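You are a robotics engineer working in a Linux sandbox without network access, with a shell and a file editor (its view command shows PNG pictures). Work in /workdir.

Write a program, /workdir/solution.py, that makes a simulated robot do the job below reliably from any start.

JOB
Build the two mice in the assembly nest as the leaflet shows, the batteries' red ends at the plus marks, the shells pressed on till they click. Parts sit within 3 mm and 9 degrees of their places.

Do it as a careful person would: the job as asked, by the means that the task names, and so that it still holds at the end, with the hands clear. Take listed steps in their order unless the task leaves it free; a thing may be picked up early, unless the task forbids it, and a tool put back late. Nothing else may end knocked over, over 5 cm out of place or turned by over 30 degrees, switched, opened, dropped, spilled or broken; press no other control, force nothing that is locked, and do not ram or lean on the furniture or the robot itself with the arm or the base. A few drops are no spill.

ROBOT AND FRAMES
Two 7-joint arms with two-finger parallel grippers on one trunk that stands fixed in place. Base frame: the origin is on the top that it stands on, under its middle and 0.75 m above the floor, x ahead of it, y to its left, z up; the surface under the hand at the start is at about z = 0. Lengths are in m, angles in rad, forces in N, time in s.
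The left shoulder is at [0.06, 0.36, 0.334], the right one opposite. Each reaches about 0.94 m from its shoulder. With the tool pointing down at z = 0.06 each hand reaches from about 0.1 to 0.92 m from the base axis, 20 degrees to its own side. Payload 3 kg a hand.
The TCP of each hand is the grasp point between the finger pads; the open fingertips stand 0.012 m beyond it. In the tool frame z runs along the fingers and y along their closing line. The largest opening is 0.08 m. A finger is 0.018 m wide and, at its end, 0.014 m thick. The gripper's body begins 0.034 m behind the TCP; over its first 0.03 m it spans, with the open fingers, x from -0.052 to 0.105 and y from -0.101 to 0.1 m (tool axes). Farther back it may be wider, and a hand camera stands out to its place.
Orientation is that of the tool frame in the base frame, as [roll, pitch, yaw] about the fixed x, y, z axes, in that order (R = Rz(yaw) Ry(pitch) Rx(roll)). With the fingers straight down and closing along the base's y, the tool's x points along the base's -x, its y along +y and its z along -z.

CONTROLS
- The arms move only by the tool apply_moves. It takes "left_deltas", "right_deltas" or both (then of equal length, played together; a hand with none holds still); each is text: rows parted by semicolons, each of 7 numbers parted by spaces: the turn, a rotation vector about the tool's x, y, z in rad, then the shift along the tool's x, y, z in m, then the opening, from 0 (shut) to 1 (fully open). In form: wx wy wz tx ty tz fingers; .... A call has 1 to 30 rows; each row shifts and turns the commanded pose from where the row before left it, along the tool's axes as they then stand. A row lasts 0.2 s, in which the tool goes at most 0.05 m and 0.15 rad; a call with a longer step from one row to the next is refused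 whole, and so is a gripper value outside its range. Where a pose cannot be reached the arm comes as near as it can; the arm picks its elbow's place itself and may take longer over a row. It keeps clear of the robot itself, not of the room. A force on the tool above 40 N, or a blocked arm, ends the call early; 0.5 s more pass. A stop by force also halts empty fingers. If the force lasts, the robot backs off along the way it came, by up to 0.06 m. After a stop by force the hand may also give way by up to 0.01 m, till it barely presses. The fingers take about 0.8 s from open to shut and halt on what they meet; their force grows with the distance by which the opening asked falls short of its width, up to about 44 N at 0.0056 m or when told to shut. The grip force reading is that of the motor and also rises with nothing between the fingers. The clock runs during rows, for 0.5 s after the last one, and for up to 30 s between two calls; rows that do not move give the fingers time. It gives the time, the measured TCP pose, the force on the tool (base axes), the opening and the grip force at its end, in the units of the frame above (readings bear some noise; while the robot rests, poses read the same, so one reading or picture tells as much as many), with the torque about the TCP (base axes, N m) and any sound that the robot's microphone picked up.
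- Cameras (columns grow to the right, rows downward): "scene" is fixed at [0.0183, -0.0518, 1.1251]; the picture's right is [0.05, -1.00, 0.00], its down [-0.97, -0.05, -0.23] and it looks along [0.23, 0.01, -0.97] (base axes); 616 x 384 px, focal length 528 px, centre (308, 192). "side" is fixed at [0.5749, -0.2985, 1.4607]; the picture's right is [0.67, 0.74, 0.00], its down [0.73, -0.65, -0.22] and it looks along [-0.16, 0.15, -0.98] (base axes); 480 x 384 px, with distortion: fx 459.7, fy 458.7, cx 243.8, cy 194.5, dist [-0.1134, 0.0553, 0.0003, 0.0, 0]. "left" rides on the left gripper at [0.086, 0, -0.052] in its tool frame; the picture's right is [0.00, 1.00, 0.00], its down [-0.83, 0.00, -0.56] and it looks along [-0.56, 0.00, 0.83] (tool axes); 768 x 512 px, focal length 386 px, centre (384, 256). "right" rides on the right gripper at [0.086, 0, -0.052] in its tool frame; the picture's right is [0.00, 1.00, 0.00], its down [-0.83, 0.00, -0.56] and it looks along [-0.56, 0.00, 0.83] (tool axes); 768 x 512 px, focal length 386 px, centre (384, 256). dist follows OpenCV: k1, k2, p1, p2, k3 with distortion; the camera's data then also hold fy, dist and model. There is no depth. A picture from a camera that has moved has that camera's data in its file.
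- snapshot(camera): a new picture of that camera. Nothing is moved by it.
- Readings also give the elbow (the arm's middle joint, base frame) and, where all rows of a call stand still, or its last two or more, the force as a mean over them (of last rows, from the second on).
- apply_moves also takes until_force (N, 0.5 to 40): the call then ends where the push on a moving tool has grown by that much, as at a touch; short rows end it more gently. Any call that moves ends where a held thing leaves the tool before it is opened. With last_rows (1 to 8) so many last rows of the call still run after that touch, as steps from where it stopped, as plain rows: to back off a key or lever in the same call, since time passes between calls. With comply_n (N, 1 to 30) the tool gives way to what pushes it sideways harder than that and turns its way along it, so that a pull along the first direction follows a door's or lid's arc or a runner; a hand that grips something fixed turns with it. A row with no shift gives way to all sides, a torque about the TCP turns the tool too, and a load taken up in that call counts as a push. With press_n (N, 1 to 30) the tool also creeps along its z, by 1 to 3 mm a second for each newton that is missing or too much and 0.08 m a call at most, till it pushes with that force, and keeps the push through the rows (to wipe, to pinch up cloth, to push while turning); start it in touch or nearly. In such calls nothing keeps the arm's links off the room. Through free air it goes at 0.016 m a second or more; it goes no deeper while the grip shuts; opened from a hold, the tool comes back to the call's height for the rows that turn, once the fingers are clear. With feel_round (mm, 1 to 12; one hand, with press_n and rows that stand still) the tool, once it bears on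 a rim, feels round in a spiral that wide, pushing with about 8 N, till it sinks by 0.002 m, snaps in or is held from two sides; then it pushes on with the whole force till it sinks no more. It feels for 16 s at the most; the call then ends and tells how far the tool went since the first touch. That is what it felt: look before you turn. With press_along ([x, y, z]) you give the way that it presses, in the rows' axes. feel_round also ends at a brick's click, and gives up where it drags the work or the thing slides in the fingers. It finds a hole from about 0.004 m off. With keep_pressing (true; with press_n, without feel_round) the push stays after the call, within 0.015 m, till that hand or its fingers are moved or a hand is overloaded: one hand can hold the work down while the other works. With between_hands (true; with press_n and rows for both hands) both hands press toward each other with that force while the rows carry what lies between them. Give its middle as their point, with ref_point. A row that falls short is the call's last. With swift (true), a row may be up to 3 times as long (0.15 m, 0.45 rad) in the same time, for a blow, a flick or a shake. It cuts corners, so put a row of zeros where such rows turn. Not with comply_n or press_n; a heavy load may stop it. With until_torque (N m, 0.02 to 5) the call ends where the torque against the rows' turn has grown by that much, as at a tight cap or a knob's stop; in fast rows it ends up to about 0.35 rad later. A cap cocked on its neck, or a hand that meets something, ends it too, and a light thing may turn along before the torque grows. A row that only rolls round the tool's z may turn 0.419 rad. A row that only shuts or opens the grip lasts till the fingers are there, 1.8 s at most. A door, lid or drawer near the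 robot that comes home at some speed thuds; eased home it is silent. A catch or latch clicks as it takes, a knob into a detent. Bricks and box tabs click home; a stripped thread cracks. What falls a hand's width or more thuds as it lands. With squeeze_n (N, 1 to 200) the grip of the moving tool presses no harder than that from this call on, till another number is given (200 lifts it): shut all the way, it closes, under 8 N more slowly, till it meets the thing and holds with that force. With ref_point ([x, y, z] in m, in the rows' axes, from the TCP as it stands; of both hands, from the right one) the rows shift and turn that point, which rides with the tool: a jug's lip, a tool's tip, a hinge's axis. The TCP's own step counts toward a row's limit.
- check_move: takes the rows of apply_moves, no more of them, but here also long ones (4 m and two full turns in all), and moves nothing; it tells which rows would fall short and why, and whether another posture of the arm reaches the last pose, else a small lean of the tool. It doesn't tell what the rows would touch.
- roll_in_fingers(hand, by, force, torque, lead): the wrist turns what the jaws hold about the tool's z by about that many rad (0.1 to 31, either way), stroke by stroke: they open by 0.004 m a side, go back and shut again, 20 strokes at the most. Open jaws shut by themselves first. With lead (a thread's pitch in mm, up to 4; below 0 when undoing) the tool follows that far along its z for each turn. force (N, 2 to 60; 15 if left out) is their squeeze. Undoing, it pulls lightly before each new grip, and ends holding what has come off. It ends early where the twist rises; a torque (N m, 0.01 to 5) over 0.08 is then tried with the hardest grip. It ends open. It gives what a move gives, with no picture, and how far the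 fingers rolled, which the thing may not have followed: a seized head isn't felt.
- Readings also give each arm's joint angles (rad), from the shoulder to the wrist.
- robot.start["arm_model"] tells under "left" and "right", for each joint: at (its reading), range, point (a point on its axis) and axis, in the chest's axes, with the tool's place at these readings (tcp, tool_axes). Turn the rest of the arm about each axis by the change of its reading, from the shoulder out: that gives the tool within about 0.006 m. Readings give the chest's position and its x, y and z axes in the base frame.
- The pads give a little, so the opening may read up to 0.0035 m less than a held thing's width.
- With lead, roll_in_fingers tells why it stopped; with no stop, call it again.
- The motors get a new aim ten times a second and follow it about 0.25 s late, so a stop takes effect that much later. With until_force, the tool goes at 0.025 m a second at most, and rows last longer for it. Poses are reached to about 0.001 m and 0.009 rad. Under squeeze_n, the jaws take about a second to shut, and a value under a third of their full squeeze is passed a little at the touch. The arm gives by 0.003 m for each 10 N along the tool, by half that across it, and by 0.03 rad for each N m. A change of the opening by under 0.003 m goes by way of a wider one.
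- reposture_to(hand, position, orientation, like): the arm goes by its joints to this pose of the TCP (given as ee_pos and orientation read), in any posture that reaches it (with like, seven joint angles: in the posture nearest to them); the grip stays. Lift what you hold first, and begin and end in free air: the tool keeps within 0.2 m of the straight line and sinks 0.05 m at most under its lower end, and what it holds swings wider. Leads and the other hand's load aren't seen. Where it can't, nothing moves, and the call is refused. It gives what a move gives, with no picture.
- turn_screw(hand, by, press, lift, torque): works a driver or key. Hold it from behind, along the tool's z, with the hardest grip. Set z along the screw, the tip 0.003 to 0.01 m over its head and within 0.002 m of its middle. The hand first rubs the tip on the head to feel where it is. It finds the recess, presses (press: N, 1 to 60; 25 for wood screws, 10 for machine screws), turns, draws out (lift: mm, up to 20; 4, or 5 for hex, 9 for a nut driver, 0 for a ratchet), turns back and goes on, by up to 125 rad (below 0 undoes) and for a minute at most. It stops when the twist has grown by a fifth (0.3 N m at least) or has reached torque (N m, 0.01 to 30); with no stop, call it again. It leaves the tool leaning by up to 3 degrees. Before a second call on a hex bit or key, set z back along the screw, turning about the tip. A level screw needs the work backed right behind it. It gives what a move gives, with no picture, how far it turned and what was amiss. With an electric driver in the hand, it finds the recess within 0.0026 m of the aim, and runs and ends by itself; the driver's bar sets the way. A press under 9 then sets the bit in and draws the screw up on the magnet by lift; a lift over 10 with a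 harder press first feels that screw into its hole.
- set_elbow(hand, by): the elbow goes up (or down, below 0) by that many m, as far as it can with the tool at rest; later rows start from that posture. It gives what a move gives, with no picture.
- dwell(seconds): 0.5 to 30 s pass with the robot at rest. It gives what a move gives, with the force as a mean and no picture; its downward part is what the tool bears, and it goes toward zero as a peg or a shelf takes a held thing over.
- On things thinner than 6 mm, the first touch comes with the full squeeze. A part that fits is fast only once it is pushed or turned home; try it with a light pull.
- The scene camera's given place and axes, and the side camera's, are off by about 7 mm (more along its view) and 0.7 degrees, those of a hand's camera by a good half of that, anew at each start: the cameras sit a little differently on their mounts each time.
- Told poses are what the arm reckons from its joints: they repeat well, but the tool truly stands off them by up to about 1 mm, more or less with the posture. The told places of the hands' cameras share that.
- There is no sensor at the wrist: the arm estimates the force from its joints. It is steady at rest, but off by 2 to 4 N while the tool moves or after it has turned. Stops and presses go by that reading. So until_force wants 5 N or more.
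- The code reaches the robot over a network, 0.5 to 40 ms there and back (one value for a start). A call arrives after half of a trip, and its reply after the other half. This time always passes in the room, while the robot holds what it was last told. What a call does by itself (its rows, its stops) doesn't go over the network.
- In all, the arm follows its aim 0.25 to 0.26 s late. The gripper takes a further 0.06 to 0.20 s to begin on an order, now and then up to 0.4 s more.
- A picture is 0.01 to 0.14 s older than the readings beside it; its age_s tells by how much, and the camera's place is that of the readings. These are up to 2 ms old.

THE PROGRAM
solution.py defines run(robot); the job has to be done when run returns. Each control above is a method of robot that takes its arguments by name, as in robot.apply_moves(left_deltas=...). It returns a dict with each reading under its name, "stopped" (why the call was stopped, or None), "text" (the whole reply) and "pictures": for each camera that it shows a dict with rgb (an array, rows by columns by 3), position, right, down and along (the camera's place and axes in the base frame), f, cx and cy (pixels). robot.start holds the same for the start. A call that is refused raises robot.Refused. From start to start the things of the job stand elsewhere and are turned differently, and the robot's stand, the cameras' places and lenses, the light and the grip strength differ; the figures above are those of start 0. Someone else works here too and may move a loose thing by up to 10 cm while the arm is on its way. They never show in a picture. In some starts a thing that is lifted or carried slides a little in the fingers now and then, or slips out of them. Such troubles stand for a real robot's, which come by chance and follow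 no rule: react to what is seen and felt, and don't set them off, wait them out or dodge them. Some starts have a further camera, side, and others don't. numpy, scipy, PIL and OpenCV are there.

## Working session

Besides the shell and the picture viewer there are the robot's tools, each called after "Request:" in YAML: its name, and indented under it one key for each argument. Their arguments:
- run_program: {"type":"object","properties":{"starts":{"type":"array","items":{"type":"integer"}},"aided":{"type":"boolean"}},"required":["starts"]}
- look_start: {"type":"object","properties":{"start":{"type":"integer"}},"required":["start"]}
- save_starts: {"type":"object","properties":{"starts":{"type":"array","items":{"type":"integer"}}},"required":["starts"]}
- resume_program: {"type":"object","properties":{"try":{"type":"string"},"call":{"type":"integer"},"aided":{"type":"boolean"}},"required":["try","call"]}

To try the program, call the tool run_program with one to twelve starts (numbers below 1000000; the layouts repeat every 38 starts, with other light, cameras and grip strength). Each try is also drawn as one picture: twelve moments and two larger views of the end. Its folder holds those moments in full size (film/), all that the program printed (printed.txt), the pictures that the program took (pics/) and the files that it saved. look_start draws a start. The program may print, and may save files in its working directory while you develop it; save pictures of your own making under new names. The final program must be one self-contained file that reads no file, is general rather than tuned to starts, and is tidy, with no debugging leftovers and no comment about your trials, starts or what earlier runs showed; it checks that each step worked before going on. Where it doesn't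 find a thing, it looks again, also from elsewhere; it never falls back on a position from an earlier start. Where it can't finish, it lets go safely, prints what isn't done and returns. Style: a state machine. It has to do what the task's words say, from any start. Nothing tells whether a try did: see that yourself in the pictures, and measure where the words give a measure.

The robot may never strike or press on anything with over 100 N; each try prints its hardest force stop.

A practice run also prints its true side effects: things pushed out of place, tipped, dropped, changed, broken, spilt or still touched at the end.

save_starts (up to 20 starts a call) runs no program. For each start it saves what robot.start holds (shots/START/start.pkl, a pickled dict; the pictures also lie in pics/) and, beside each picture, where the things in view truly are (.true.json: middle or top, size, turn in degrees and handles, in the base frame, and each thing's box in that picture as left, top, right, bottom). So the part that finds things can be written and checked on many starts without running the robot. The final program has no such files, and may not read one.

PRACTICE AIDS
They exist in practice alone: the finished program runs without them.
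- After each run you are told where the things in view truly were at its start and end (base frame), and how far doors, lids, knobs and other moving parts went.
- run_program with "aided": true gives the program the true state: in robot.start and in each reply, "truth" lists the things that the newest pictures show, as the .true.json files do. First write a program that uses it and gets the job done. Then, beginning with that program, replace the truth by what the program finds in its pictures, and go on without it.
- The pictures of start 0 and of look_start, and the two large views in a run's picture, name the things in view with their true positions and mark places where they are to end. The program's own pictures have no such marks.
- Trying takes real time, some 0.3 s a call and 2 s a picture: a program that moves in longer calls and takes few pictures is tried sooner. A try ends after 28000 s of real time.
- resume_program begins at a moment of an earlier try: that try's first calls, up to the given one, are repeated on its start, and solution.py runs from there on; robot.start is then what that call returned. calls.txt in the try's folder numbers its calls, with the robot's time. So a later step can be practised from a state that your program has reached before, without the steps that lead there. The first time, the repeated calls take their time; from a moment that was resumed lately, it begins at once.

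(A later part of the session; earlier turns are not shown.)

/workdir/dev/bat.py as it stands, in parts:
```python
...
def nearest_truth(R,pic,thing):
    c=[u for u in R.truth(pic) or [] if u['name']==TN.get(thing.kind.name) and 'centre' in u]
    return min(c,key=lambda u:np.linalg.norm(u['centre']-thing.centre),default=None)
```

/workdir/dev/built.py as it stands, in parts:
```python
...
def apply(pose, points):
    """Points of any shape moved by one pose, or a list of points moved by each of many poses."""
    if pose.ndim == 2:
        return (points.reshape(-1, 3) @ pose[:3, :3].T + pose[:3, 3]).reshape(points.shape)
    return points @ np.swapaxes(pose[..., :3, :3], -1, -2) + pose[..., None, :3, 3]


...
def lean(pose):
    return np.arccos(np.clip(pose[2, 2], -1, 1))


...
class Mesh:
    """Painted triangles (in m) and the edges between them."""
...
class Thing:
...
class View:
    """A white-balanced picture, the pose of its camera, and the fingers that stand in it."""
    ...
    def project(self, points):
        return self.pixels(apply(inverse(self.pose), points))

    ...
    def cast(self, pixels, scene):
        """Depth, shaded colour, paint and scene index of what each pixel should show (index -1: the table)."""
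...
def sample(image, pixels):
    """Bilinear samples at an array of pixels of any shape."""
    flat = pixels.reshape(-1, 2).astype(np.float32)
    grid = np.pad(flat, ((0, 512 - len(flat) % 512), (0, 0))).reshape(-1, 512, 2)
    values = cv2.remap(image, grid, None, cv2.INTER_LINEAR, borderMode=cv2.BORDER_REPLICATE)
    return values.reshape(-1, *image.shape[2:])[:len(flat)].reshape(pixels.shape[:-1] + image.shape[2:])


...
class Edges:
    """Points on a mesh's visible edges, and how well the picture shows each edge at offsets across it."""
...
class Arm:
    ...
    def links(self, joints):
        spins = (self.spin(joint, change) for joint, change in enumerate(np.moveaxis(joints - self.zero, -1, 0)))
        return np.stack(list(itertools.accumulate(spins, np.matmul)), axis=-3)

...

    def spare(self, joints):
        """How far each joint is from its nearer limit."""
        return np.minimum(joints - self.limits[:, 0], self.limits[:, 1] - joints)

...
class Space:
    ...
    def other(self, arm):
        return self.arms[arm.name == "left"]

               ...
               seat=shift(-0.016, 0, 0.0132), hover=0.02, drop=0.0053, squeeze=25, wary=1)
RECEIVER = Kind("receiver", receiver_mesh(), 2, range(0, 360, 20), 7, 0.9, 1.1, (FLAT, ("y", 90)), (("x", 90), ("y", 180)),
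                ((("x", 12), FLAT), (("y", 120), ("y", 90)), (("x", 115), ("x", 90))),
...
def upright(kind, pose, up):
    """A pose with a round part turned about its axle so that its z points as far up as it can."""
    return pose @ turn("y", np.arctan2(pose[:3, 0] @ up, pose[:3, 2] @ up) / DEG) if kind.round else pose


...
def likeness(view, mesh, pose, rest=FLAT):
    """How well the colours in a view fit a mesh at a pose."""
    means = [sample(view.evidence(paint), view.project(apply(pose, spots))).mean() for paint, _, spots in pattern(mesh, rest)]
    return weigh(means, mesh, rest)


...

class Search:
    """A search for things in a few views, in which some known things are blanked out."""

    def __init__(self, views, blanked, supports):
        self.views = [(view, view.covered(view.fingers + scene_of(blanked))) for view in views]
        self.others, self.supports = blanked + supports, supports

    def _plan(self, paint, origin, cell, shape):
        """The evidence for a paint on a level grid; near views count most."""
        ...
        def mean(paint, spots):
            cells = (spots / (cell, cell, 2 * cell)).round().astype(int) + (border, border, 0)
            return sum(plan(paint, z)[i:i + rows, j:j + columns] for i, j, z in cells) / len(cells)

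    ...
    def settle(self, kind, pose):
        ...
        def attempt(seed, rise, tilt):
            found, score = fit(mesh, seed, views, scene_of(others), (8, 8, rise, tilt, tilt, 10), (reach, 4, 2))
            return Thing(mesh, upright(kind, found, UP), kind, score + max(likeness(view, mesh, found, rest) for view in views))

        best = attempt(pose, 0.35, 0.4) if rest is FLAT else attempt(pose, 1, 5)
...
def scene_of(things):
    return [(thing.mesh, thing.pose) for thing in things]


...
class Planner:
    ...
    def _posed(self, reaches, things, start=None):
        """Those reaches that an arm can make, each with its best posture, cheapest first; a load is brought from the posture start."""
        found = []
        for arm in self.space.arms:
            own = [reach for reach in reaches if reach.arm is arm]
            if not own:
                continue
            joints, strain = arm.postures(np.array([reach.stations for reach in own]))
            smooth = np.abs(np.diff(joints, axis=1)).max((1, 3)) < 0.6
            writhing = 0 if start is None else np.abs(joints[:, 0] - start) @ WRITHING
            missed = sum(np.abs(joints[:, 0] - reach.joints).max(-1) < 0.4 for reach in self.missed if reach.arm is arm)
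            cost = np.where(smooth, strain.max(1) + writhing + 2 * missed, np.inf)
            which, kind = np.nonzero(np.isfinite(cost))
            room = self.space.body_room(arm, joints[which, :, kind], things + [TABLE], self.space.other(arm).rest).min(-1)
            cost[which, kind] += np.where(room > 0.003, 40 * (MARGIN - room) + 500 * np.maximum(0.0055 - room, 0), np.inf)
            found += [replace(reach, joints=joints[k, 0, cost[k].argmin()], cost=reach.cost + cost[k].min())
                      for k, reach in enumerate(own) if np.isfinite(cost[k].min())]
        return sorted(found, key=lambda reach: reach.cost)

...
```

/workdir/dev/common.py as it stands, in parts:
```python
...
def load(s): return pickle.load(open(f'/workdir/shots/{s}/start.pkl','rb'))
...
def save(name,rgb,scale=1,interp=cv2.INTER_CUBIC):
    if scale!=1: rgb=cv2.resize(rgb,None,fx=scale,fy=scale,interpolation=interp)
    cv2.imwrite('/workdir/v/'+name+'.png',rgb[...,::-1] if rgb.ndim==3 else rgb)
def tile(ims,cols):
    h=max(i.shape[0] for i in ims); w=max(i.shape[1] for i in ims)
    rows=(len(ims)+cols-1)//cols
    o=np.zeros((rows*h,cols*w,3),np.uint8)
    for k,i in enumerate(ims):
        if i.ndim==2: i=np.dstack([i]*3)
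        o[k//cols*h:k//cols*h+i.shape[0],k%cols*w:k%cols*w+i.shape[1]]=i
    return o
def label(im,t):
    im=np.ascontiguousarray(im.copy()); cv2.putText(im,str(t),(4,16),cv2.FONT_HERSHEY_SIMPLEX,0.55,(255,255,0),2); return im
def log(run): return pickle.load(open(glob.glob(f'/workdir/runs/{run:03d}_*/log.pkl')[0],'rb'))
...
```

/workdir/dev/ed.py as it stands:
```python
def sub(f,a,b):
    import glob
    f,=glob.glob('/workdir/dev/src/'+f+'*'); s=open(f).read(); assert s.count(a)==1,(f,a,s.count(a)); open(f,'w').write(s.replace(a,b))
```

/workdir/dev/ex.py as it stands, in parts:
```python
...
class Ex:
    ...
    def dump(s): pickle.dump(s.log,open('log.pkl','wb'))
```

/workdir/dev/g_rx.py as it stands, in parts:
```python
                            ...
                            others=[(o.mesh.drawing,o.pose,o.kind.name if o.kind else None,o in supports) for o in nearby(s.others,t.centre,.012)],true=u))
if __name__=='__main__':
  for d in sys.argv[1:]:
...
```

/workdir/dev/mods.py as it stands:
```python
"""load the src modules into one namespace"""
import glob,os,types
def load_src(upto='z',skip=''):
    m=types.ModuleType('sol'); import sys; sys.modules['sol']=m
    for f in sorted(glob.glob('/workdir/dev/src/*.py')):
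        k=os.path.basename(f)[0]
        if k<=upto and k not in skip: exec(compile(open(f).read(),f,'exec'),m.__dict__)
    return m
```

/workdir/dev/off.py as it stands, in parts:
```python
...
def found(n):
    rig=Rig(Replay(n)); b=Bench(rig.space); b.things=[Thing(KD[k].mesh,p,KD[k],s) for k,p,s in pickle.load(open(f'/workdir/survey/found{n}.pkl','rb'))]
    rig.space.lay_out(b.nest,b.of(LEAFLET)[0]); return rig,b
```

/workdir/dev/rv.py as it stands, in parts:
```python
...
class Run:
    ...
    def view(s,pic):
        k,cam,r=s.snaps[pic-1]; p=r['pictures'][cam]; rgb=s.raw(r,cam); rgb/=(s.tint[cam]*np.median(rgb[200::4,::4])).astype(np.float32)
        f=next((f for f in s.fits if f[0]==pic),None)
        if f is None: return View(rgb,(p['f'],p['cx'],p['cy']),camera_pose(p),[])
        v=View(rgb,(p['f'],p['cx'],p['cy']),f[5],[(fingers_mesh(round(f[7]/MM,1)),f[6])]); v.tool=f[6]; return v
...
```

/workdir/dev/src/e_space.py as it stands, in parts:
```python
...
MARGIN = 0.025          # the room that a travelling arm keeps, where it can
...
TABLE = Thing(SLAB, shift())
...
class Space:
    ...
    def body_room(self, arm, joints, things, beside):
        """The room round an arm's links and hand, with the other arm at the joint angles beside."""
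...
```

```bash
cd /workdir/dev; cat > e2.py <<'E'
from rv import *
rows=[]
for d in sorted(glob.glob('/workdir/runs/02[6-9]_start*')+glob.glob('/workdir/runs/030_start*')):
    start,calls=pickle.load(open(d+'/rec.pkl','rb')); rig,b=found(int(d.split('start')[1])%38); last=start
    for k,(name,kw,r) in enumerate(calls,1):
        if name=='reposture_to':
            arm=rig.arms[kw['hand']=='right']; o=rig.space.other(arm); q=np.array(kw['like']); q0=np.array(last[arm.name+'_joint angles'])
            def dist(q):
                L=arm.links(q); w=apply(L[4],arm.anchors[4]); f=apply(L[6],arm.anchors[6]); return np.linalg.norm(w-o.shoulder),np.linalg.norm(f-o.shoulder)
            rows.append((min(dist(q)[0],dist(q0)[0]),dist(q)[0],dist(q0)[0],dist(q)[1],isinstance(r,str),d[-11:],k,(np.array(kw['position'])*1e3).round()))
        if isinstance(r,dict) and 'left_ee_pos' in r: last=r
rows.sort(key=lambda r:r[0]); print(len(rows))
for i,r in enumerate(rows):
    if r[0]<.225 or r[4]: print(i,'goal %.3f from %.3f flange %.3f refused %d %s %d %s'%r[1:])
E
python e2.py | cut -c1-100 | awk 'NR<2 || /refused 1/ || NR%3==0' | head -70
```

```text
9497
0 goal 0.171 from 0.488 flange 0.228 refused 1 030_start60 99 [ 230. -396.   85.]
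1 goal 0.172 from 0.280 flange 0.228 refused 1 030_start60 81 [ 229. -397.   85.]
2 goal 0.172 from 0.486 flange 0.228 refused 1 030_start60 117 [ 230. -396.   85.]
3 goal 0.176 from 0.490 flange 0.234 refused 1 030_start73 167 [ 236. -402.   85.]
4 goal 0.177 from 0.459 flange 0.219 refused 1 030_start60 135 [ 219. -389.   85.]
5 goal 0.181 from 0.489 flange 0.243 refused 1 030_start73 109 [ 245. -412.   85.]
6 goal 0.181 from 0.489 flange 0.243 refused 1 030_start73 148 [ 245. -412.   85.]
7 goal 0.181 from 0.488 flange 0.243 refused 1 030_start73 128 [ 245. -411.   85.]
8 goal 0.182 from 0.276 flange 0.243 refused 1 030_start73 58 [ 246. -411.   85.]
9 goal 0.193 from 0.358 flange 0.219 refused 1 026_start34 216 [ 227. -323.   98.]
10 goal 0.195 from 0.635 flange 0.220 refused 1 030_start61 130 [ 228. -334.   94.]
13 goal 0.416 from 0.197 flange 0.420 refused 0 030_start73 155 [ 488. -275.  219.]
16 goal 0.403 from 0.198 flange 0.392 refused 0 030_start60 124 [ 455. -220.  281.]
17 goal 0.199 from 0.450 flange 0.231 refused 1 030_start65 357 [ 246. -384.  109.]
19 goal 0.199 from 0.307 flange 0.217 refused 1 027_start28 115 [ 216. -304.   94.]
20 goal 0.199 from 0.264 flange 0.217 refused 1 026_start28 169 [ 216. -304.   94.]
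21 goal 0.200 from 0.380 flange 0.223 refused 1 027_start17 222 [ 236. -334.   98.]
22 goal 0.200 from 0.318 flange 0.223 refused 1 026_start17 188 [ 236. -334.   98.]
25 goal 0.552 from 0.207 flange 0.568 refused 0 026_start10 293 [ 606. -202.  393.]
26 goal 0.207 from 0.246 flange 0.221 refused 1 030_start65 442 [ 206. -288.   86.]
28 goal 0.209 from 0.363 flange 0.212 refused 1 030_start38 208 [ 202. -279.   98.]
29 goal 0.209 from 0.311 flange 0.212 refused 1 28_start380 221 [ 202. -278.   98.]
30 goal 0.209 from 0.280 flange 0.212 refused 1 27_start380 257 [ 202. -278.   98.]
31 goal 0.333 from 0.213 flange 0.381 refused 0 030_start65 359 [ 409. -318.   86.]
32 goal 0.213 from 0.267 flange 0.248 refused 1 030_start69 188 [ 265. -335.   98.]
33 goal 0.214 from 0.591 flange 0.229 refused 1 026_start32 304 [ 235. -311.   95.]
34 goal 0.380 from 0.214 flange 0.353 refused 0 030_start61 139 [ 346. -197.  108.]
37 goal 0.319 from 0.219 flange 0.297 refused 0 027_start28 124 [ 284. -215.  105.]
40 goal 0.286 from 0.220 flange 0.316 refused 0 030_start54 217 [ 343. -280.  112.]
42 goal 0.221 from 0.391 flange 0.271 refused 1 026_start21 325 [ 173. -281.   86.]
43 goal 0.222 from 0.464 flange 0.272 refused 1 026_start21 268 [ 173. -280.   86.]
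45 goal 0.223 from 0.337 flange 0.240 refused 1 029_start53 167 [ 246. -294.   98.]
46 goal 0.223 from 0.232 flange 0.283 refused 0 030_start65 333 [ 302. -401.   94.]
49 goal 0.446 from 0.225 flange 0.435 refused 0 030_start38 217 [ 393. -115.   98.]
386 goal 0.275 from 0.332 flange 0.256 refused 1 030_start65 203 [175. 210.  98.]
516 goal 0.284 from 0.528 flange 0.233 refused 1 028_start30 341 [ 47. 231.  95.]
871 goal 0.304 from 0.333 flange 0.273 refused 1 028_start24 253 [127. 190. 105.]
887 goal 0.305 from 0.333 flange 0.282 refused 1 029_start50 241 [ 76. -96. 100.]
919 goal 0.317 from 0.307 flange 0.278 refused 1 030_start60 539 [  51. -125.   86.]
938 goal 0.308 from 0.370 flange 0.283 refused 1 028_start24 255 [140. 170.  88.]
1061 goal 0.325 from 0.313 flange 0.278 refused 1 026_start21 256 [ 173. -281.   86.]
1359 goal 0.323 from 0.412 flange 0.273 refused 1 026_start32 654 [ 124. -229.   86.]
1363 goal 0.323 from 0.445 flange 0.273 refused 1 026_start32 667 [ 124. -229.   86.]
1366 goal 0.324 from 0.353 flange 0.273 refused 1 026_start32 683 [ 124. -229.   86.]
1371 goal 0.324 from 0.337 flange 0.273 refused 1 026_start32 628 [ 124. -229.   86.]
1372 goal 0.324 from 0.566 flange 0.273 refused 1 026_start32 702 [ 124. -229.   86.]
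1385 goal 0.324 from 0.334 flange 0.274 refused 1 026_start32 632 [ 124. -229.   86.]
1400 goal 0.325 from 0.335 flange 0.274 refused 1 026_start32 636 [ 124. -229.   86.]
1405 goal 0.325 from 0.333 flange 0.274 refused 1 026_start32 640 [ 124. -229.   86.]
1418 goal 0.326 from 0.403 flange 0.278 refused 1 026_start21 342 [ 173. -280.   86.]
1423 goal 0.326 from 0.438 flange 0.278 refused 1 026_start21 287 [ 173. -280.   86.]
1424 goal 0.326 from 0.373 flange 0.278 refused 1 026_start21 311 [ 173. -280.   86.]
2050 goal 0.351 from 0.569 flange 0.301 refused 1 28_start380 91 [ 75. -99.  85.]
2234 goal 0.360 from 0.630 flange 0.296 refused 1 028_start24 214 [-25. 173.  98.]
2298 goal 0.363 from 0.376 flange 0.292 refused 1 028_start24 217 [-21. 176.  98.]
2302 goal 0.364 from 0.464 flange 0.293 refused 1 028_start24 222 [-21. 175.  98.]
2674 goal 0.381 from 0.560 flange 0.412 refused 1 026_start34 368 [280. -32. 166.]
4076 goal 0.508 from 0.458 flange 0.546 refused 1 026_start34 359 [203. 150.  86.]
4195 goal 0.495 from 0.467 flange 0.499 refused 1 28_start386 724 [209. 100.  86.]
4548 goal 0.489 from 0.510 flange 0.499 refused 1 28_start386 740 [208. 100.  86.]
5115 goal 0.608 from 0.534 flange 0.621 refused 1 026_start17 41 [401. 139.  85.]
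5297 goal 0.610 from 0.554 flange 0.652 refused 1 026_start33 37 [545. 104. 274.]
5573 goal 0.817 from 0.576 flange 0.750 refused 1 028_start24 231 [-156.    7.  859.]
5672 goal 0.586 from 0.622 flange 0.615 refused 1 026_start21 301 [ 174. -280.   86.]
5673 goal 0.586 from 0.612 flange 0.614 refused 1 026_start21 278 [ 173. -280.   86.]
5675 goal 0.587 from 0.623 flange 0.615 refused 1 026_start21 333 [ 174. -280.   86.]
5963 goal 0.696 from 0.618 flange 0.737 refused 1 026_start33 39 [471. 265. 163.]
6885 goal 0.685 from 0.699 flange 0.710 refused 1 026_start33 124 [ 503. -228.  287.]
6894 goal 0.685 from 0.745 flange 0.787 refused 1 029_start45 373 [ 406. -350.  109.]
```

```bash
cd /workdir/dev; cat > e2.py <<'E'
from ed import sub
sub('d_','''    def spare(self, joints):''','''    def wrist(self, joints):
        return apply(self.links(joints)[..., 4, :, :], self.anchors[4:5])[..., 0, :]

    def spare(self, joints):''')
sub('i_','''            room = self.space.body_room(arm, joints[which, :, kind], things + [TABLE], self.space.other(arm).rest).min(-1)
            cost[which, kind] += np.where(room > 0.003, 40 * (MARGIN - room) + 500 * np.maximum(0.0055 - room, 0), np.inf)
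''','''            room = self.space.body_room(arm, joints[which, :, kind], things + [TABLE], other.rest).min(-1)
            cost[which, kind] += np.where(room > 0.003, 40 * (MARGIN - room) + 500 * np.maximum(0.0055 - room, 0), np.inf)
            apart = np.linalg.norm(arm.wrist(joints[which, 0, kind]) - other.shoulder, axis=-1)
            cost[which, kind] += 400 * np.maximum(SHY_OF_SHOULDER - apart, 0)
''')
sub('i_','''            own = [reach for reach in reaches if reach.arm is arm]
''','''            own, other = [reach for reach in reaches if reach.arm is arm], self.space.other(arm)
''')
sub('e_','''
SLAB = ''','''SHY_OF_SHOULDER = 0.205                     # and may stop a wrist this far from the other shoulder

SLAB = ''')
E
python e2.py; sed -n 1,10p src/e_space.py; ls rx | wc -l
```

```text
# ---------------------------------------------------------------- free space and ways through it

BENCH_DEPTH = 0.715     # the wall stands this far ahead
HEADROOM = 0.06         # all that lies on the bench, and the finished mice, stay below this
MARGIN = 0.025          # the room that a travelling arm keeps, where it can
SHY_OF_OTHER, SHY_OF_SELF = 0.022, 0.011    # the robot stops an arm this far from the other one, and from itself
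SHY_OF_SHOULDER = 0.205                     # and may stop a wrist this far from the other shoulder

SLAB = Mesh(box(0, 0, 4000, 4000, -2000, 0, "table"))
TABLE = Thing(SLAB, shift())
37
```

```bash
cd /workdir/dev; ls rx | wc -l; cat /tmp/bash_jobs.1000/cf46191cf4ea/rc 2>/dev/null; tail -2 /tmp/a.txt /tmp/b.txt; grep -n "SHY_OF_SHOULDER\|def wrist" src/*.py
```

```text
85
src/d_arm.py:101:    def wrist(self, joints):
src/e_space.py:7:SHY_OF_SHOULDER = 0.205                     # and may stop a wrist this far from the other shoulder
src/i_plan.py:80:            cost[which, kind] += 400 * np.maximum(SHY_OF_SHOULDER - apart, 0)tail: option used in invalid context -- 2
```

```bash
cd /workdir/dev; cat > f_rx.py <<'E'
"""features of receiver candidates"""
from off import *
import glob
_m={}
def mesh_of(dr):
    key=(len(dr),sum(len(p) for p,_,_ in dr),round(float(sum(p.sum() for p,_,_ in dr)),3),dr[0][2][0])
    if key not in _m: _m[key]=Mesh(dr)
    return _m[key]
def items():
    for f in sorted(glob.glob('rx/*.pkl')):
        for o in pickle.load(open(f,'rb')):
            rgb,foc,mid,pose,fing=o['view']; o['view']=View(rgb.astype(np.float32),(foc,*(mid+.5)),pose,[(mesh_of(d),p) for d,p in fing])
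            o['others']=[(mesh_of(d),p,k,s) for d,p,k,s in o['others']]
            yield o
BLACK=PAINT_NAMES.index('black')
def feats(o):
    v,pose,mesh=o['view'],o['pose'],RECEIVER.mesh
    px=v.project(apply(pose,mesh.points)); lo=np.clip(px.min(0).astype(int)-6,0,94); hi=np.clip(px.max(0).astype(int)+8,1,96)
    grid=np.mgrid[lo[1]:hi[1],lo[0]:hi[0]][::-1].reshape(2,-1).T.astype(float); shape=(hi-lo)[::-1]
    others=[(m,p) for m,p,_,_ in o['others']]
    d,col,paint,own=v.cast(grid,[(mesh,pose)]+others+v.fingers); d0,col0,paint0,own0=v.cast(grid,others+v.fingers)
    alone=v.cast(grid,[(mesh,pose)])
    rgb=v.rgb[lo[1]:hi[1],lo[0]:hi[0]]; sm=cv2.GaussianBlur(v.rgb,(0,0),.7)[lo[1]:hi[1],lo[0]:hi[0]]
    L=np.log(sm@TONES[0]+.03); hue=np.log((sm[...,2]+.03)/(sm[...,0]+.03))
    cap=((own==0)&(paint==BLACK)).reshape(shape); body=(own==0).reshape(shape)
    inner=ndimage.distance_transform_edt(np.pad(cap,1))[1:-1,1:-1]; core=inner>min(1.9,.55*inner.max())
    if core.sum()<3: return None
    shade=(col[:,0]*12).round().reshape(shape); res=[]
    for s in np.unique(shade[core]):
        m=core&(shade==s); m2=ndimage.binary_erosion(shade==s)&core
        if m2.sum()>2: res.append(L[m2]-np.median(L[m2]))
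    res=np.concatenate(res) if res else L[core]-np.median(L[core])
    mL,mh=np.median(L[core]),np.median(hue[core])
    out=ndimage.distance_transform_edt(~cap); ring=(out>1.5)&(out<3.7)
    dist=np.hypot((L-mL)/.15,(hue-mh)/.08); like=1/(1+dist**4)
    e=Edges(v,mesh,pose,others+v.fingers,2)
    dark=np.isin(paint0,[PAINT_NAMES.index(n) for n in('black','hole','slate')]).reshape(shape)
    plug=body&~cap; plug=ndimage.binary_erosion(plug)
    gx,gy=cv2.Sobel(L,-1,1,0)/8,cv2.Sobel(L,-1,0,1)/8; g=np.hypot(gx,gy)
    return dict(edge=o['score']-o['like'],like=o['like'],flat=np.sqrt((res**2).mean()),flat2=L[core].std(),grad=np.median(g[core]),hue=mh,hstd=hue[core].std(),L=mL,
        inlike=like[core].mean(),ring=like[ring].mean(),ringhue=mh-np.median(hue[ring]),ringL=np.median(L[ring])-mL,dark=dark[core].mean(),
        seen=cap.sum()/max((alone[2]==BLACK).sum(),1),size=cap.sum(),plugL=np.median(L[plug])-mL if plug.sum()>3 else .5,rest=round(lean(pose)/DEG/90))
if __name__=='__main__':
    D=[]
    for o in items():
        f=feats(o)
        if f: D.append(dict(f,label=o['label'],tag=o['tag'],score=o['score'],upset=o['upset'],centre=apply(o['pose'],RECEIVER.mesh.centre),dist=np.linalg.norm(o['view'].pose[:3,3]-o['pose'][:3,3]),
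                            img=(255*np.clip(o['view'].rgb/2.3,0,1)**.7).astype(np.uint8)))
    pickle.dump(D,open('rxf.pkl','wb')); print(len(D),Counter((d['label'],d['upset']) for d in D))
E
sleep 60; cat /tmp/bash_jobs.1000/cf46191cf4ea/rc; ls rx | wc -l; time python f_rx.py
```

```text
85
8986 Counter({(0, True): 4312, (-1, True): 1658, (0, False): 1209, (-1, False): 1080, (1, True): 420, (1, False): 307})cat: /tmp/bash_jobs.1000/cf46191cf4ea/rc: No such file or directory

real	2m58.308s
user	2m45.164s
sys	0m11.581s
```

```bash
cd /workdir/dev; cat > a_rx.py <<'E'
import pickle,numpy as np,sys
from collections import Counter
D=pickle.load(open('rxf.pkl','rb'))
K=['score','edge','like','flat','flat2','grad','hue','hstd','L','inlike','ring','ringhue','ringL','dark','seen','plugL']
for name,sel in (('near',lambda d:d['dist']<.3),('far',lambda d:d['dist']>=.3)):
    P=[d for d in D if d['label']==1 and sel(d)]; N=[d for d in D if d['label']==0 and sel(d) and d['score']>.85]
    print(name,len(P),len(N))
    for k in K:
        p=np.array([d[k] for d in P]); n=np.array([d[k] for d in N]); auc=(p[:,None]>n).mean()
        print('  %-8s auc %.3f  true'%(k,max(auc,1-auc)),np.percentile(p,[1,5,50,95,99]).round(2),' false',np.percentile(n,[1,5,50,95,99]).round(2))
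E
python a_rx.py
```

```text
near 355 1296
  score    auc 0.977  true [0.76 1.16 1.57 1.77 1.82]  false [0.85 0.86 0.92 1.08 1.18]
  edge     auc 0.979  true [0.27 0.56 0.81 0.94 0.98]  false [0.17 0.21 0.34 0.51 0.62]
  like     auc 0.898  true [0.37 0.5  0.79 0.84 0.85]  false [0.39 0.46 0.6  0.71 0.75]
  flat     auc 0.917  true [0.03 0.03 0.05 0.17 0.31]  false [0.03 0.07 0.18 0.41 0.57]
  flat2    auc 0.880  true [0.04 0.04 0.1  0.25 0.33]  false [0.04 0.11 0.25 0.44 0.58]
  grad     auc 0.883  true [0.01 0.01 0.02 0.04 0.21]  false [0.01 0.02 0.05 0.1  0.27]
  hue      auc 0.503  true [0.05 0.07 0.11 0.15 0.16]  false [-0.02 -0.    0.11  0.22  0.26]
  hstd     auc 0.831  true [0.01 0.01 0.02 0.04 0.06]  false [0.01 0.02 0.06 0.11 0.15]
  L        auc 0.639  true [-0.99 -0.91 -0.79 -0.56 -0.48]  false [-1.31 -1.18 -0.86 -0.45 -0.27]
  inlike   auc 0.924  true [0.35 0.59 0.84 0.96 0.97]  false [0.1  0.17 0.42 0.81 0.97]
  ring     auc 0.928  true [0.   0.01 0.02 0.09 0.2 ]  false [0.01 0.04 0.12 0.49 0.69]
  ringhue  auc 0.910  true [0.02 0.08 0.12 0.14 0.15]  false [-0.11 -0.09  0.01  0.13  0.17]
  ringL    auc 0.516  true [0.2  0.35 0.51 0.63 0.68]  false [-0.03  0.02  0.49  0.87  1.15]
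  dark     auc 1.000  true [0. 0. 0. 0. 0.]  false [0.   0.   0.54 1.   1.  ]
  seen     auc 0.869  true [1. 1. 1. 1. 1.]  false [0.03 0.86 1.   1.   1.  ]
  plugL    auc 0.833  true [0.03 0.15 0.5  0.94 1.05]  false [-0.09  0.26  0.74  1.2   1.45]
far 372 649
  score    auc 0.989  true [1.08 1.37 1.6  1.69 1.72]  false [0.85 0.86 0.93 1.1  1.2 ]
  edge     auc 0.994  true [0.5  0.67 0.86 0.92 0.94]  false [0.2  0.24 0.36 0.5  0.64]
  like     auc 0.936  true [0.43 0.6  0.75 0.8  0.82]  false [0.39 0.47 0.58 0.69 0.72]
  flat     auc 0.943  true [0.02 0.02 0.04 0.07 0.24]  false [0.02 0.05 0.12 0.3  0.38]
  flat2    auc 0.755  true [0.03 0.03 0.09 0.28 0.37]  false [0.06 0.08 0.17 0.34 0.43]
  grad     auc 0.698  true [0.02 0.02 0.05 0.11 0.15]  false [0.01 0.04 0.07 0.11 0.25]
  hue      auc 0.739  true [0.04 0.06 0.1  0.14 0.15]  false [-0.03 -0.02  0.03  0.18  0.2 ]
  hstd     auc 0.753  true [0.01 0.01 0.02 0.04 0.06]  false [0.01 0.01 0.04 0.1  0.13]
  L        auc 0.555  true [-1.2  -0.98 -0.8  -0.6  -0.55]  false [-1.31 -1.13 -0.75 -0.51 -0.39]
  inlike   auc 0.880  true [0.33 0.57 0.85 0.97 0.99]  false [0.11 0.19 0.57 0.84 0.94]
  ring     auc 0.974  true [0.   0.   0.01 0.05 0.09]  false [0.01 0.03 0.12 0.29 0.49]
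  ringhue  auc 0.913  true [0.07 0.08 0.1  0.13 0.16]  false [-0.1  -0.09 -0.    0.13  0.18]
  ringL    auc 0.773  true [0.33 0.42 0.57 0.72 0.94]  false [0.01 0.09 0.4  0.79 1.08]
  dark     auc 1.000  true [0. 0. 0. 0. 0.]  false [0.   0.   0.   0.92 1.  ]
  seen     auc 0.903  true [1. 1. 1. 1. 1.]  false [0.09 0.94 1.   1.   1.  ]
  plugL    auc 0.792  true [-0.03  0.06  0.43  0.5   1.22]  false [-0.02  0.17  0.5   0.93  1.05]
```

```bash
cd /workdir/dev; cat > a_rx2.py <<'E'
import pickle,numpy as np,sys
from scipy.optimize import minimize
from collections import defaultdict
D=pickle.load(open('rxf.pkl','rb'))
def groups(fn,sel):
    pos,neg=defaultdict(lambda:(-9,None)),defaultdict(lambda:(-9,None))
    for d in D:
        if not sel(d): continue
        s=fn(d)
        if d['label']==1: k=(d['tag'],tuple((d['centre']/.03).round())); pos[k]=max(pos[k],(s,d),key=lambda t:t[0])
        elif d['label']==0: neg[d['tag']]=max(neg[d['tag']],(s,d),key=lambda t:t[0])
    return sorted(pos.values(),key=lambda t:t[0]),sorted(neg.values(),key=lambda t:-t[0])
def report(name,fn):
    for nm,sel in (('near',lambda d:d['dist']<.3),('far',lambda d:d['dist']>=.3)):
        p,n=groups(fn,sel); print('%-26s %-4s'%(name,nm),len(p),'true low',np.array([s for s,_ in p[:7]]).round(2),'p5 %.2f'%p[len(p)//20][0],'| false high',np.array([s for s,_ in n[:7]]).round(2),'p5 %.2f'%n[len(n)//20][0])
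def lr(K,lam=.02):
    S=[d for d in D if d['label']>=0 and d['score']>.8]; X=np.array([[d[k] for k in K]+[1] for d in S]); y=np.array([2*d['label']-1 for d in S])
    w=minimize(lambda w:np.logaddexp(0,-y*(X@w)).sum()+lam*(w[:-1]**2).sum(),np.zeros(len(K)+1)).x; print(dict(zip(K+['1'],(w/w[0]).round(2))),'loss %.1f'%np.logaddexp(0,-y*(X@w)).sum())
    return lambda d:sum(d[k]*x for k,x in zip(K,w/w[0]))
if __name__=='__main__':
    for d in D: d['rh']=min(d['ringhue'],.1)
    report('score',lambda d:d['score'])
    for K in (['edge','like','inlike','ring'],['edge','like','inlike','ring','dark'],['edge','like','inlike','ring','rh'],['edge','like','inlike','ring','rh','dark'],['edge','like','inlike','ring','rh','dark','flat','hstd','seen']):
        report('+'.join(K)[:26],lr(K))
E
python a_rx2.py
```

```text
score                      near 194 true low [0.85 0.95 0.99 1.02 1.14 1.15 1.15] p5 1.19 | false high [1.35 1.35 1.33 1.26 1.24 1.24 1.22] p5 1.16
score                      far  191 true low [0.75 1.18 1.19 1.2  1.24 1.27 1.27] p5 1.37 | false high [1.28 1.23 1.21 1.2  1.2  1.2  1.19] p5 1.12
{'edge': np.float64(1.0), 'like': np.float64(0.69), 'inlike': np.float64(0.43), 'ring': np.float64(-0.69), '1': np.float64(-1.27)} loss 82.0
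edge+like+inlike+ring      near 194 true low [0.96 1.05 1.17 1.23 1.25 1.26 1.27] p5 1.31 | false high [1.35 1.33 1.24 1.23 1.2  1.19 1.19] p5 1.12
edge+like+inlike+ring      far  191 true low [0.84 1.26 1.29 1.38 1.41 1.42 1.44] p5 1.46 | false high [1.28 1.26 1.25 1.25 1.23 1.23 1.23] p5 1.14
{'edge': np.float64(1.0), 'like': np.float64(0.71), 'inlike': np.float64(0.4), 'ring': np.float64(-0.57), 'dark': np.float64(-0.28), '1': np.float64(-1.26)} loss 78.7
edge+like+inlike+ring+dark near 194 true low [0.98 1.04 1.16 1.22 1.25 1.26 1.27] p5 1.31 | false high [1.37 1.33 1.24 1.23 1.21 1.2  1.18] p5 1.09
edge+like+inlike+ring+dark far  191 true low [0.84 1.26 1.29 1.37 1.41 1.42 1.43] p5 1.45 | false high [1.29 1.26 1.25 1.25 1.24 1.22 1.22] p5 1.14
{'edge': np.float64(1.0), 'like': np.float64(0.73), 'inlike': np.float64(0.5), 'ring': np.float64(-0.77), 'rh': np.float64(1.22), '1': np.float64(-1.38)} loss 60.3
edge+like+inlike+ring+rh   near 194 true low [1.13 1.24 1.34 1.4  1.42 1.43 1.46] p5 1.48 | false high [1.5  1.4  1.3  1.29 1.27 1.27 1.26] p5 1.23
edge+like+inlike+ring+rh   far  191 true low [0.85 1.44 1.48 1.53 1.6  1.62 1.63] p5 1.64 | false high [1.42 1.38 1.32 1.31 1.31 1.27 1.26] p5 1.21
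{'edge': np.float64(1.0), 'like': np.float64(0.9), 'inlike': np.float64(0.45), 'ring': np.float64(-0.47), 'rh': np.float64(1.8), 'dark': np.float64(-0.51), '1': np.float64(-1.47)} loss 46.3
edge+like+inlike+ring+rh+d near 194 true low [1.33 1.34 1.43 1.49 1.52 1.56 1.58] p5 1.62 | false high [1.64 1.52 1.39 1.38 1.38 1.35 1.32] p5 1.25
edge+like+inlike+ring+rh+d far  191 true low [0.86 1.58 1.64 1.66 1.73 1.74 1.74] p5 1.78 | false high [1.51 1.48 1.41 1.37 1.32 1.3  1.3 ] p5 1.24
{'edge': np.float64(1.0), 'like': np.float64(0.74), 'inlike': np.float64(0.42), 'ring': np.float64(-0.29), 'rh': np.float64(1.55), 'dark': np.float64(-0.45), 'flat': np.float64(0.12), 'hstd': np.float64(-0.14), 'seen': np.float64(0.35), '1': np.float64(-1.7)} loss 40.7
edge+like+inlike+ring+rh+d near 194 true low [1.57 1.6  1.68 1.77 1.77 1.79 1.82] p5 1.85 | false high [1.63 1.62 1.6  1.59 1.57 1.56 1.55] p5 1.50
edge+like+inlike+ring+rh+d far  191 true low [1.12 1.82 1.86 1.9  1.95 1.96 1.97] p5 2.00 | false high [1.75 1.73 1.68 1.57 1.56 1.55 1.54] p5 1.49
```

```bash
cd /workdir/dev; cat > a_rx3.py <<'E'
from a_rx2 import *
from common import tile,label,save
import cv2
fn=lambda d:d['edge']+.9*d['like']+.45*(d['inlike']-d['ring'])+1.8*min(d['ringhue'],.1)-.5*d['dark']
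ims=[]
for sel in (lambda d:d['dist']<.3,lambda d:d['dist']>=.3):
    p,n=groups(fn,sel)
    for L in (p[:7],n[:7]):
        for s,d in L:
            ims.append(label(cv2.resize(d['img'],(180,180),interpolation=cv2.INTER_CUBIC),'%.2f r%d %s:%d'%(s,d['rest'],d['tag'][0].replace('_start',',')[-6:],d['tag'][1])))
            print(d['tag'],(d['centre']*1e3).round(),{k:round(float(d[k]),2) for k in('edge','like','inlike','ring','ringhue','dark','seen')}) if d is L[0][1] or d is L[1][1] else 0
save('rv',tile(ims,7))
E
python a_rx3.py
```

```text
('030_start61', 82) [452. -64.   9.] {'edge': 0.24, 'like': 0.75, 'inlike': 0.84, 'ring': 0.23, 'ringhue': 0.09, 'dark': 0.0, 'seen': 1.0}
('028_start381', 105) [271.  86.   4.] {'edge': 0.48, 'like': 0.38, 'inlike': 0.85, 'ring': 0.08, 'ringhue': 0.1, 'dark': 0.0, 'seen': 1.0}
('026_start21', 100) [320.  20.  17.] {'edge': 0.77, 'like': 0.57, 'inlike': 0.43, 'ring': 0.02, 'ringhue': 0.39, 'dark': 0.0, 'seen': 0.06}
('028_start380', 110) [326. -23.  20.] {'edge': 0.82, 'like': 0.53, 'inlike': 0.78, 'ring': 0.24, 'ringhue': -0.01, 'dark': 0.0, 'seen': 0.03}
('s34', 3) [273. 146.   4.] {'edge': 0.63, 'like': 0.12, 'inlike': 0.33, 'ring': 0.02, 'ringhue': -0.01, 'dark': 0.0, 'seen': 0.74}
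('027_start382', 78) [ 282. -291.    9.] {'edge': 0.67, 'like': 0.57, 'inlike': 0.53, 'ring': 0.04, 'ringhue': 0.1, 'dark': 0.0, 'seen': 1.0}
('s31', 0) [603. 325.   4.] {'edge': 0.62, 'like': 0.41, 'inlike': 0.78, 'ring': 0.0, 'ringhue': 0.13, 'dark': 0.0, 'seen': 1.0}
('s30', 2) [ 33. 242.   4.] {'edge': 0.69, 'like': 0.43, 'inlike': 0.58, 'ring': 0.02, 'ringhue': 0.08, 'dark': 0.0, 'seen': 1.0}
```

View /workdir/v/rv.png

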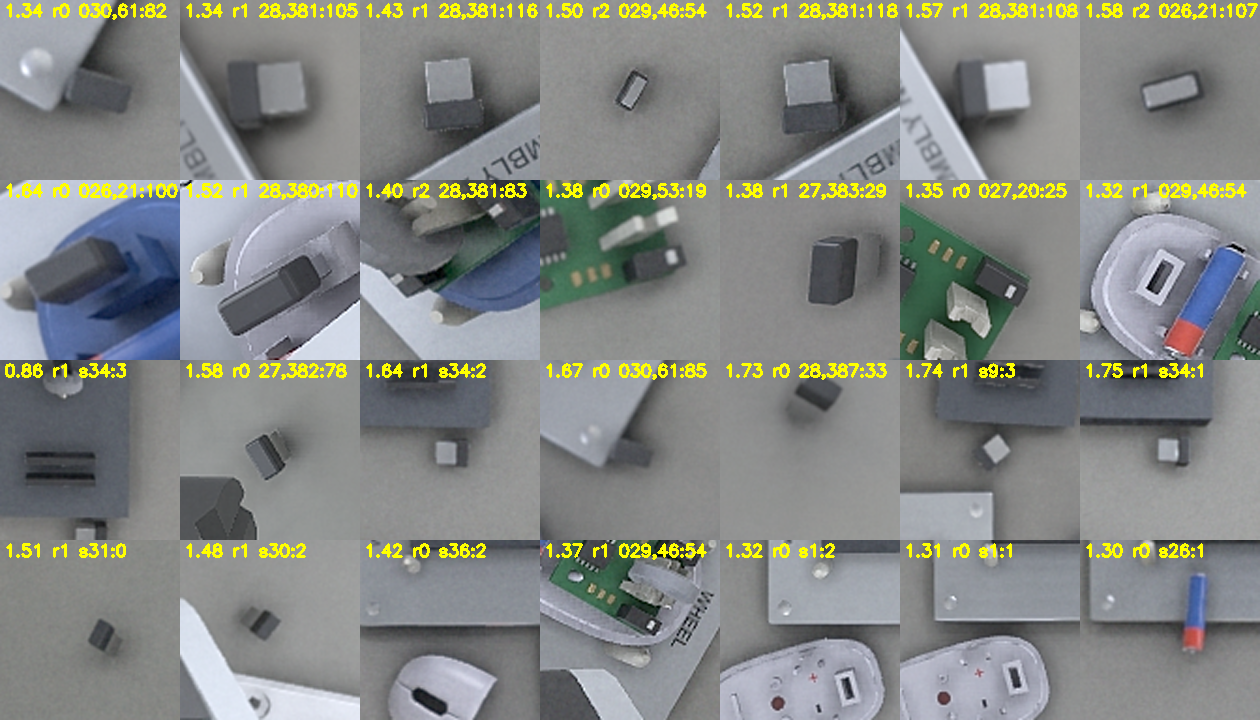

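```bash
cd /workdir/dev; cat > a_rx4.py <<'E'
from f_rx import *
def parts(view,pose,others):
    outline=view.project(apply(pose,RECEIVER.mesh.points))
    grid=np.stack(np.meshgrid(*map(np.arange,outline.min(0).round()-5,outline.max(0).round()+6)),-1)
    (depth,_,paint,_),(nearest,colour,_,_)=((values.reshape(grid.shape[:2]+values.shape[1:]) for values in view.cast(grid.reshape(-1,2),scene)) for scene in ([(RECEIVER.mesh,pose)],others+view.fingers))
    cap=paint==BLACK
    inward,outward=ndimage.distance_transform_edt(cap),ndimage.distance_transform_edt(~cap)
    core,ring=inward>=min(2,.55*inward.max()),(outward>1.5)&(outward<3.7)
    logs=np.log(cv2.GaussianBlur(sample(view.rgb,grid),(0,0),.7)+.03)
    light,blue=logs.mean(-1),logs[...,2]-logs[...,0]
    alike=1/(1+np.hypot((light-np.median(light[core]))/.15,(blue-np.median(blue[core]))/.08)**4)
    return dict(inlike=alike[core].mean(),ring=alike[ring].mean(),hue=np.median(blue[core]),ringhue=np.median(blue[core])-np.median(blue[ring]),dark=((nearest<depth)|(colour@TONES[0]<.5))[core].mean(),
                dark2=((nearest<depth)|(colour@TONES[0]<.65))[core].mean())
D=[]
for o in items():
    if o['label']>=0 and (o['score']>.8 or o['label']==1):
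        D.append(dict(parts(o['view'],o['pose'],[(m,p) for m,p,_,_ in o['others']]),edge=o['score']-o['like'],like=o['like'],label=o['label'],tag=o['tag'],score=o['score'],rest=round(lean(o['pose'])/DEG/90),centre=apply(o['pose'],RECEIVER.mesh.centre),dist=np.linalg.norm(o['view'].pose[:3,3]-o['pose'][:3,3]),img=(255*np.clip(o['view'].rgb/2.3,0,1)**.7).astype(np.uint8)))
pickle.dump(D,open('rxf.pkl','wb'))
E
python a_rx4.py; cat > a_rx5.py <<'E'
from a_rx2 import *
for d in D: d['rh']=np.clip(d['ringhue'],0,.1); d['ah']=np.clip(d['hue'],0,.08); d['bh']=min(abs(d['ringhue']),.1); d['dd']=d['inlike']-d['ring']
for K in (['score','dd','rh','dark'],['score','dd','ah','dark'],['score','dd','bh','dark'],['score','dd','rh','dark2']):
    report('+'.join(K)[:26],lr(K))
report('fixed',lambda d:d['score']+.5*(d['dd']-d['dark'])+2*d['rh']-.55)
E
python a_rx5.py | sed 's/np.float64//g'
```

```text
{'score': (1.0), 'dd': (0.38), 'rh': (1.75), 'dark': (-0.48), '1': (-1.5)} loss 50.7
score+dd+rh+dark           near 197 true low [1.32 1.37 1.41 1.5  1.51 1.59 1.6 ] p5 1.62 | false high [1.52 1.45 1.43 1.42 1.41 1.38 1.37] p5 1.31
score+dd+rh+dark           far  191 true low [0.71 1.6  1.63 1.68 1.72 1.74 1.75] p5 1.79 | false high [1.5  1.48 1.47 1.46 1.45 1.43 1.4 ] p5 1.37
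{'score': (1.0), 'dd': (0.39), 'ah': (0.8), 'dark': (-0.39), '1': (-1.48)} loss 74.6
score+dd+ah+dark           near 197 true low [1.22 1.28 1.33 1.39 1.46 1.49 1.5 ] p5 1.54 | false high [1.59 1.51 1.49 1.47 1.44 1.42 1.41] p5 1.31
score+dd+ah+dark           far  191 true low [0.76 1.49 1.57 1.59 1.61 1.65 1.66] p5 1.70 | false high [1.5  1.49 1.49 1.47 1.43 1.41 1.41] p5 1.39
{'score': (1.0), 'dd': (0.38), 'bh': (0.7), 'dark': (-0.36), '1': (-1.48)} loss 75.7
score+dd+bh+dark           near 197 true low [1.22 1.27 1.32 1.39 1.45 1.49 1.51] p5 1.53 | false high [1.52 1.5  1.48 1.48 1.42 1.4  1.4 ] p5 1.32
score+dd+bh+dark           far  191 true low [0.72 1.49 1.55 1.59 1.61 1.64 1.65] p5 1.70 | false high [1.52 1.5  1.5  1.45 1.42 1.42 1.41] p5 1.39
{'score': (1.0), 'dd': (0.38), 'rh': (1.77), 'dark2': (-0.46), '1': (-1.5)} loss 50.4
score+dd+rh+dark2          near 197 true low [1.32 1.37 1.41 1.5  1.51 1.59 1.6 ] p5 1.62 | false high [1.52 1.45 1.42 1.42 1.41 1.38 1.37] p5 1.31
score+dd+rh+dark2          far  191 true low [0.71 1.6  1.62 1.68 1.72 1.74 1.75] p5 1.79 | false high [1.5  1.48 1.47 1.45 1.45 1.43 1.4 ] p5 1.36
fixed                      near 197 true low [0.89 0.91 0.98 1.02 1.07 1.11 1.12] p5 1.17 | false high [1.05 0.96 0.94 0.93 0.93 0.92 0.89] p5 0.82
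fixed                      far  191 true low [0.17 1.13 1.19 1.25 1.29 1.3  1.3 ] p5 1.36 | false high [1.07 1.02 1.   1.   0.98 0.95 0.94] p5 0.87
```

```bash
cd /workdir/dev; cat > e2.py <<'E'
from ed import sub
sub('h_','''class Search:''','''def cap_score(view, pose, others):
    """Round zero for a receiver's cap, and far below for the shadows and other dark things that look much like it.

    The cap is of one even colour, which is bluer than a shadow and ends at its outline.
    """
    outline = view.project(apply(pose, RECEIVER.mesh.points))
    grid = np.stack(np.meshgrid(*map(np.arange, outline.min(0).round() - 5, outline.max(0).round() + 6)), -1)
    depth, _, paint, _ = view.cast(grid.reshape(-1, 2), [(RECEIVER.mesh, pose)])
    nearest, colour, _, _ = view.cast(grid.reshape(-1, 2), scene_of(others) + view.fingers)
    cap = (paint == PAINT_NAMES.index("black")).reshape(grid.shape[:2])
    inward, outward = ndimage.distance_transform_edt(cap), ndimage.distance_transform_edt(~cap)
    core, ring = inward >= min(2, 0.55 * inward.max()), (outward > 1.5) & (outward < 3.7)
    logs = np.log(cv2.GaussianBlur(sample(view.rgb, grid), (0, 0), 0.7) + 0.03)
    light, blue = (values - np.median(values[core]) for values in (logs.mean(-1), logs[..., 2] - logs[..., 0]))
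    alike = 1 / (1 + np.hypot(light / 0.15, blue / 0.08) ** 4)
    explained = ((nearest < depth) | (colour @ TONES[0] < 0.5))[core.ravel()]
    return (alike[core].mean() - alike[ring].mean() - explained.mean()) / 2 + np.clip(-2 * np.median(blue[ring]), 0, 0.2) - 0.55


class Search:''')
sub('h_','''            return Thing(mesh, upright(kind, found, UP), kind, score + max(likeness(view, mesh, found, rest) for view in views))
''','''            score += max(likeness(view, mesh, found, rest) + (kind is RECEIVER and cap_score(view, found, others)) for view in views)
            return Thing(mesh, upright(kind, found, UP), kind, score)
''')
sub('g_','range(0, 360, 20), 7, 0.9, 1.1, (FLAT','range(0, 360, 20), 7, 0.85, 1.0, (FLAT')
E
python e2.py; cat > e1.py <<'E'
from bat import *
rows=[]
for d in sorted(glob.glob('/workdir/runs/02[6-9]_start*')+glob.glob('/workdir/runs/030_start*')):
    R=Run(d); n=int(d.split('start')[1]); rig,b=found(n%38)
    for f in R.fits:
        if f[1].startswith('grasp') and f[2]=='receiver':
            v=R.view(f[0]); t=Thing(RECEIVER.mesh,f[4],RECEIVER); u=nearest_truth(R,f[0],t); ok=u is not None and np.linalg.norm(u['centre']-t.centre)<.004
            oth=[Thing(KD[k].mesh,p,KD[k]) for k,p in f[8]]
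            _,e=fit(t.mesh,t.pose,[v],scene_of(oth),(.1,.1,.1,.1,.1,.1),(2,)); c=cap_score(v,t.pose,oth)
            rows.append((e+c,e,c,ok,lean(t.pose)/DEG,d[-11:],f[0]))
rows.sort()
print(len(rows),'median',np.median([r[:3] for r in rows if r[3]],0))
for i,r in enumerate(rows):
    if not r[3] or i<22: print('%.2f edge %.2f cap %.2f true %d lean %.0f %s %d'%r)
E
python e1.py
```

```text
126 median [ 0.78  0.9  -0.08]
-0.39 edge 0.09 cap -0.48 true 0 lean 10 28_start381 114
-0.33 edge 0.06 cap -0.39 true 0 lean 0 028_start30 87
-0.32 edge 0.08 cap -0.40 true 0 lean 0 030_start67 78
-0.32 edge 0.32 cap -0.64 true 0 lean 3 028_start30 82
-0.28 edge 0.23 cap -0.51 true 0 lean 0 030_start67 76
-0.26 edge 0.23 cap -0.48 true 0 lean 0 028_start30 71
-0.25 edge 0.27 cap -0.52 true 0 lean 0 030_start67 9
-0.03 edge 0.31 cap -0.34 true 0 lean 3 028_start30 84
0.15 edge 0.53 cap -0.38 true 1 lean 89 28_start381 89
0.17 edge 0.37 cap -0.20 true 0 lean 86 030_start61 95
0.37 edge 0.70 cap -0.33 true 1 lean 90 /028_start9 64
0.45 edge 0.87 cap -0.42 true 1 lean 0 027_start20 64
0.48 edge 0.86 cap -0.38 true 1 lean 0 028_start24 56
0.49 edge 0.89 cap -0.39 true 1 lean 0 030_start54 73
0.59 edge 0.92 cap -0.33 true 1 lean 0 029_start71 69
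0.60 edge 0.88 cap -0.28 true 1 lean 0 029_start52 66
0.61 edge 0.84 cap -0.23 true 1 lean 179 029_start46 56
0.62 edge 0.90 cap -0.28 true 1 lean 0 027_start17 61
0.62 edge 0.86 cap -0.24 true 1 lean 0 030_start57 66
0.62 edge 0.94 cap -0.31 true 1 lean 0 030_start69 66
0.63 edge 0.88 cap -0.25 true 1 lean 0 029_start45 68
0.63 edge 0.79 cap -0.16 true 1 lean 0 030_start54 68
```

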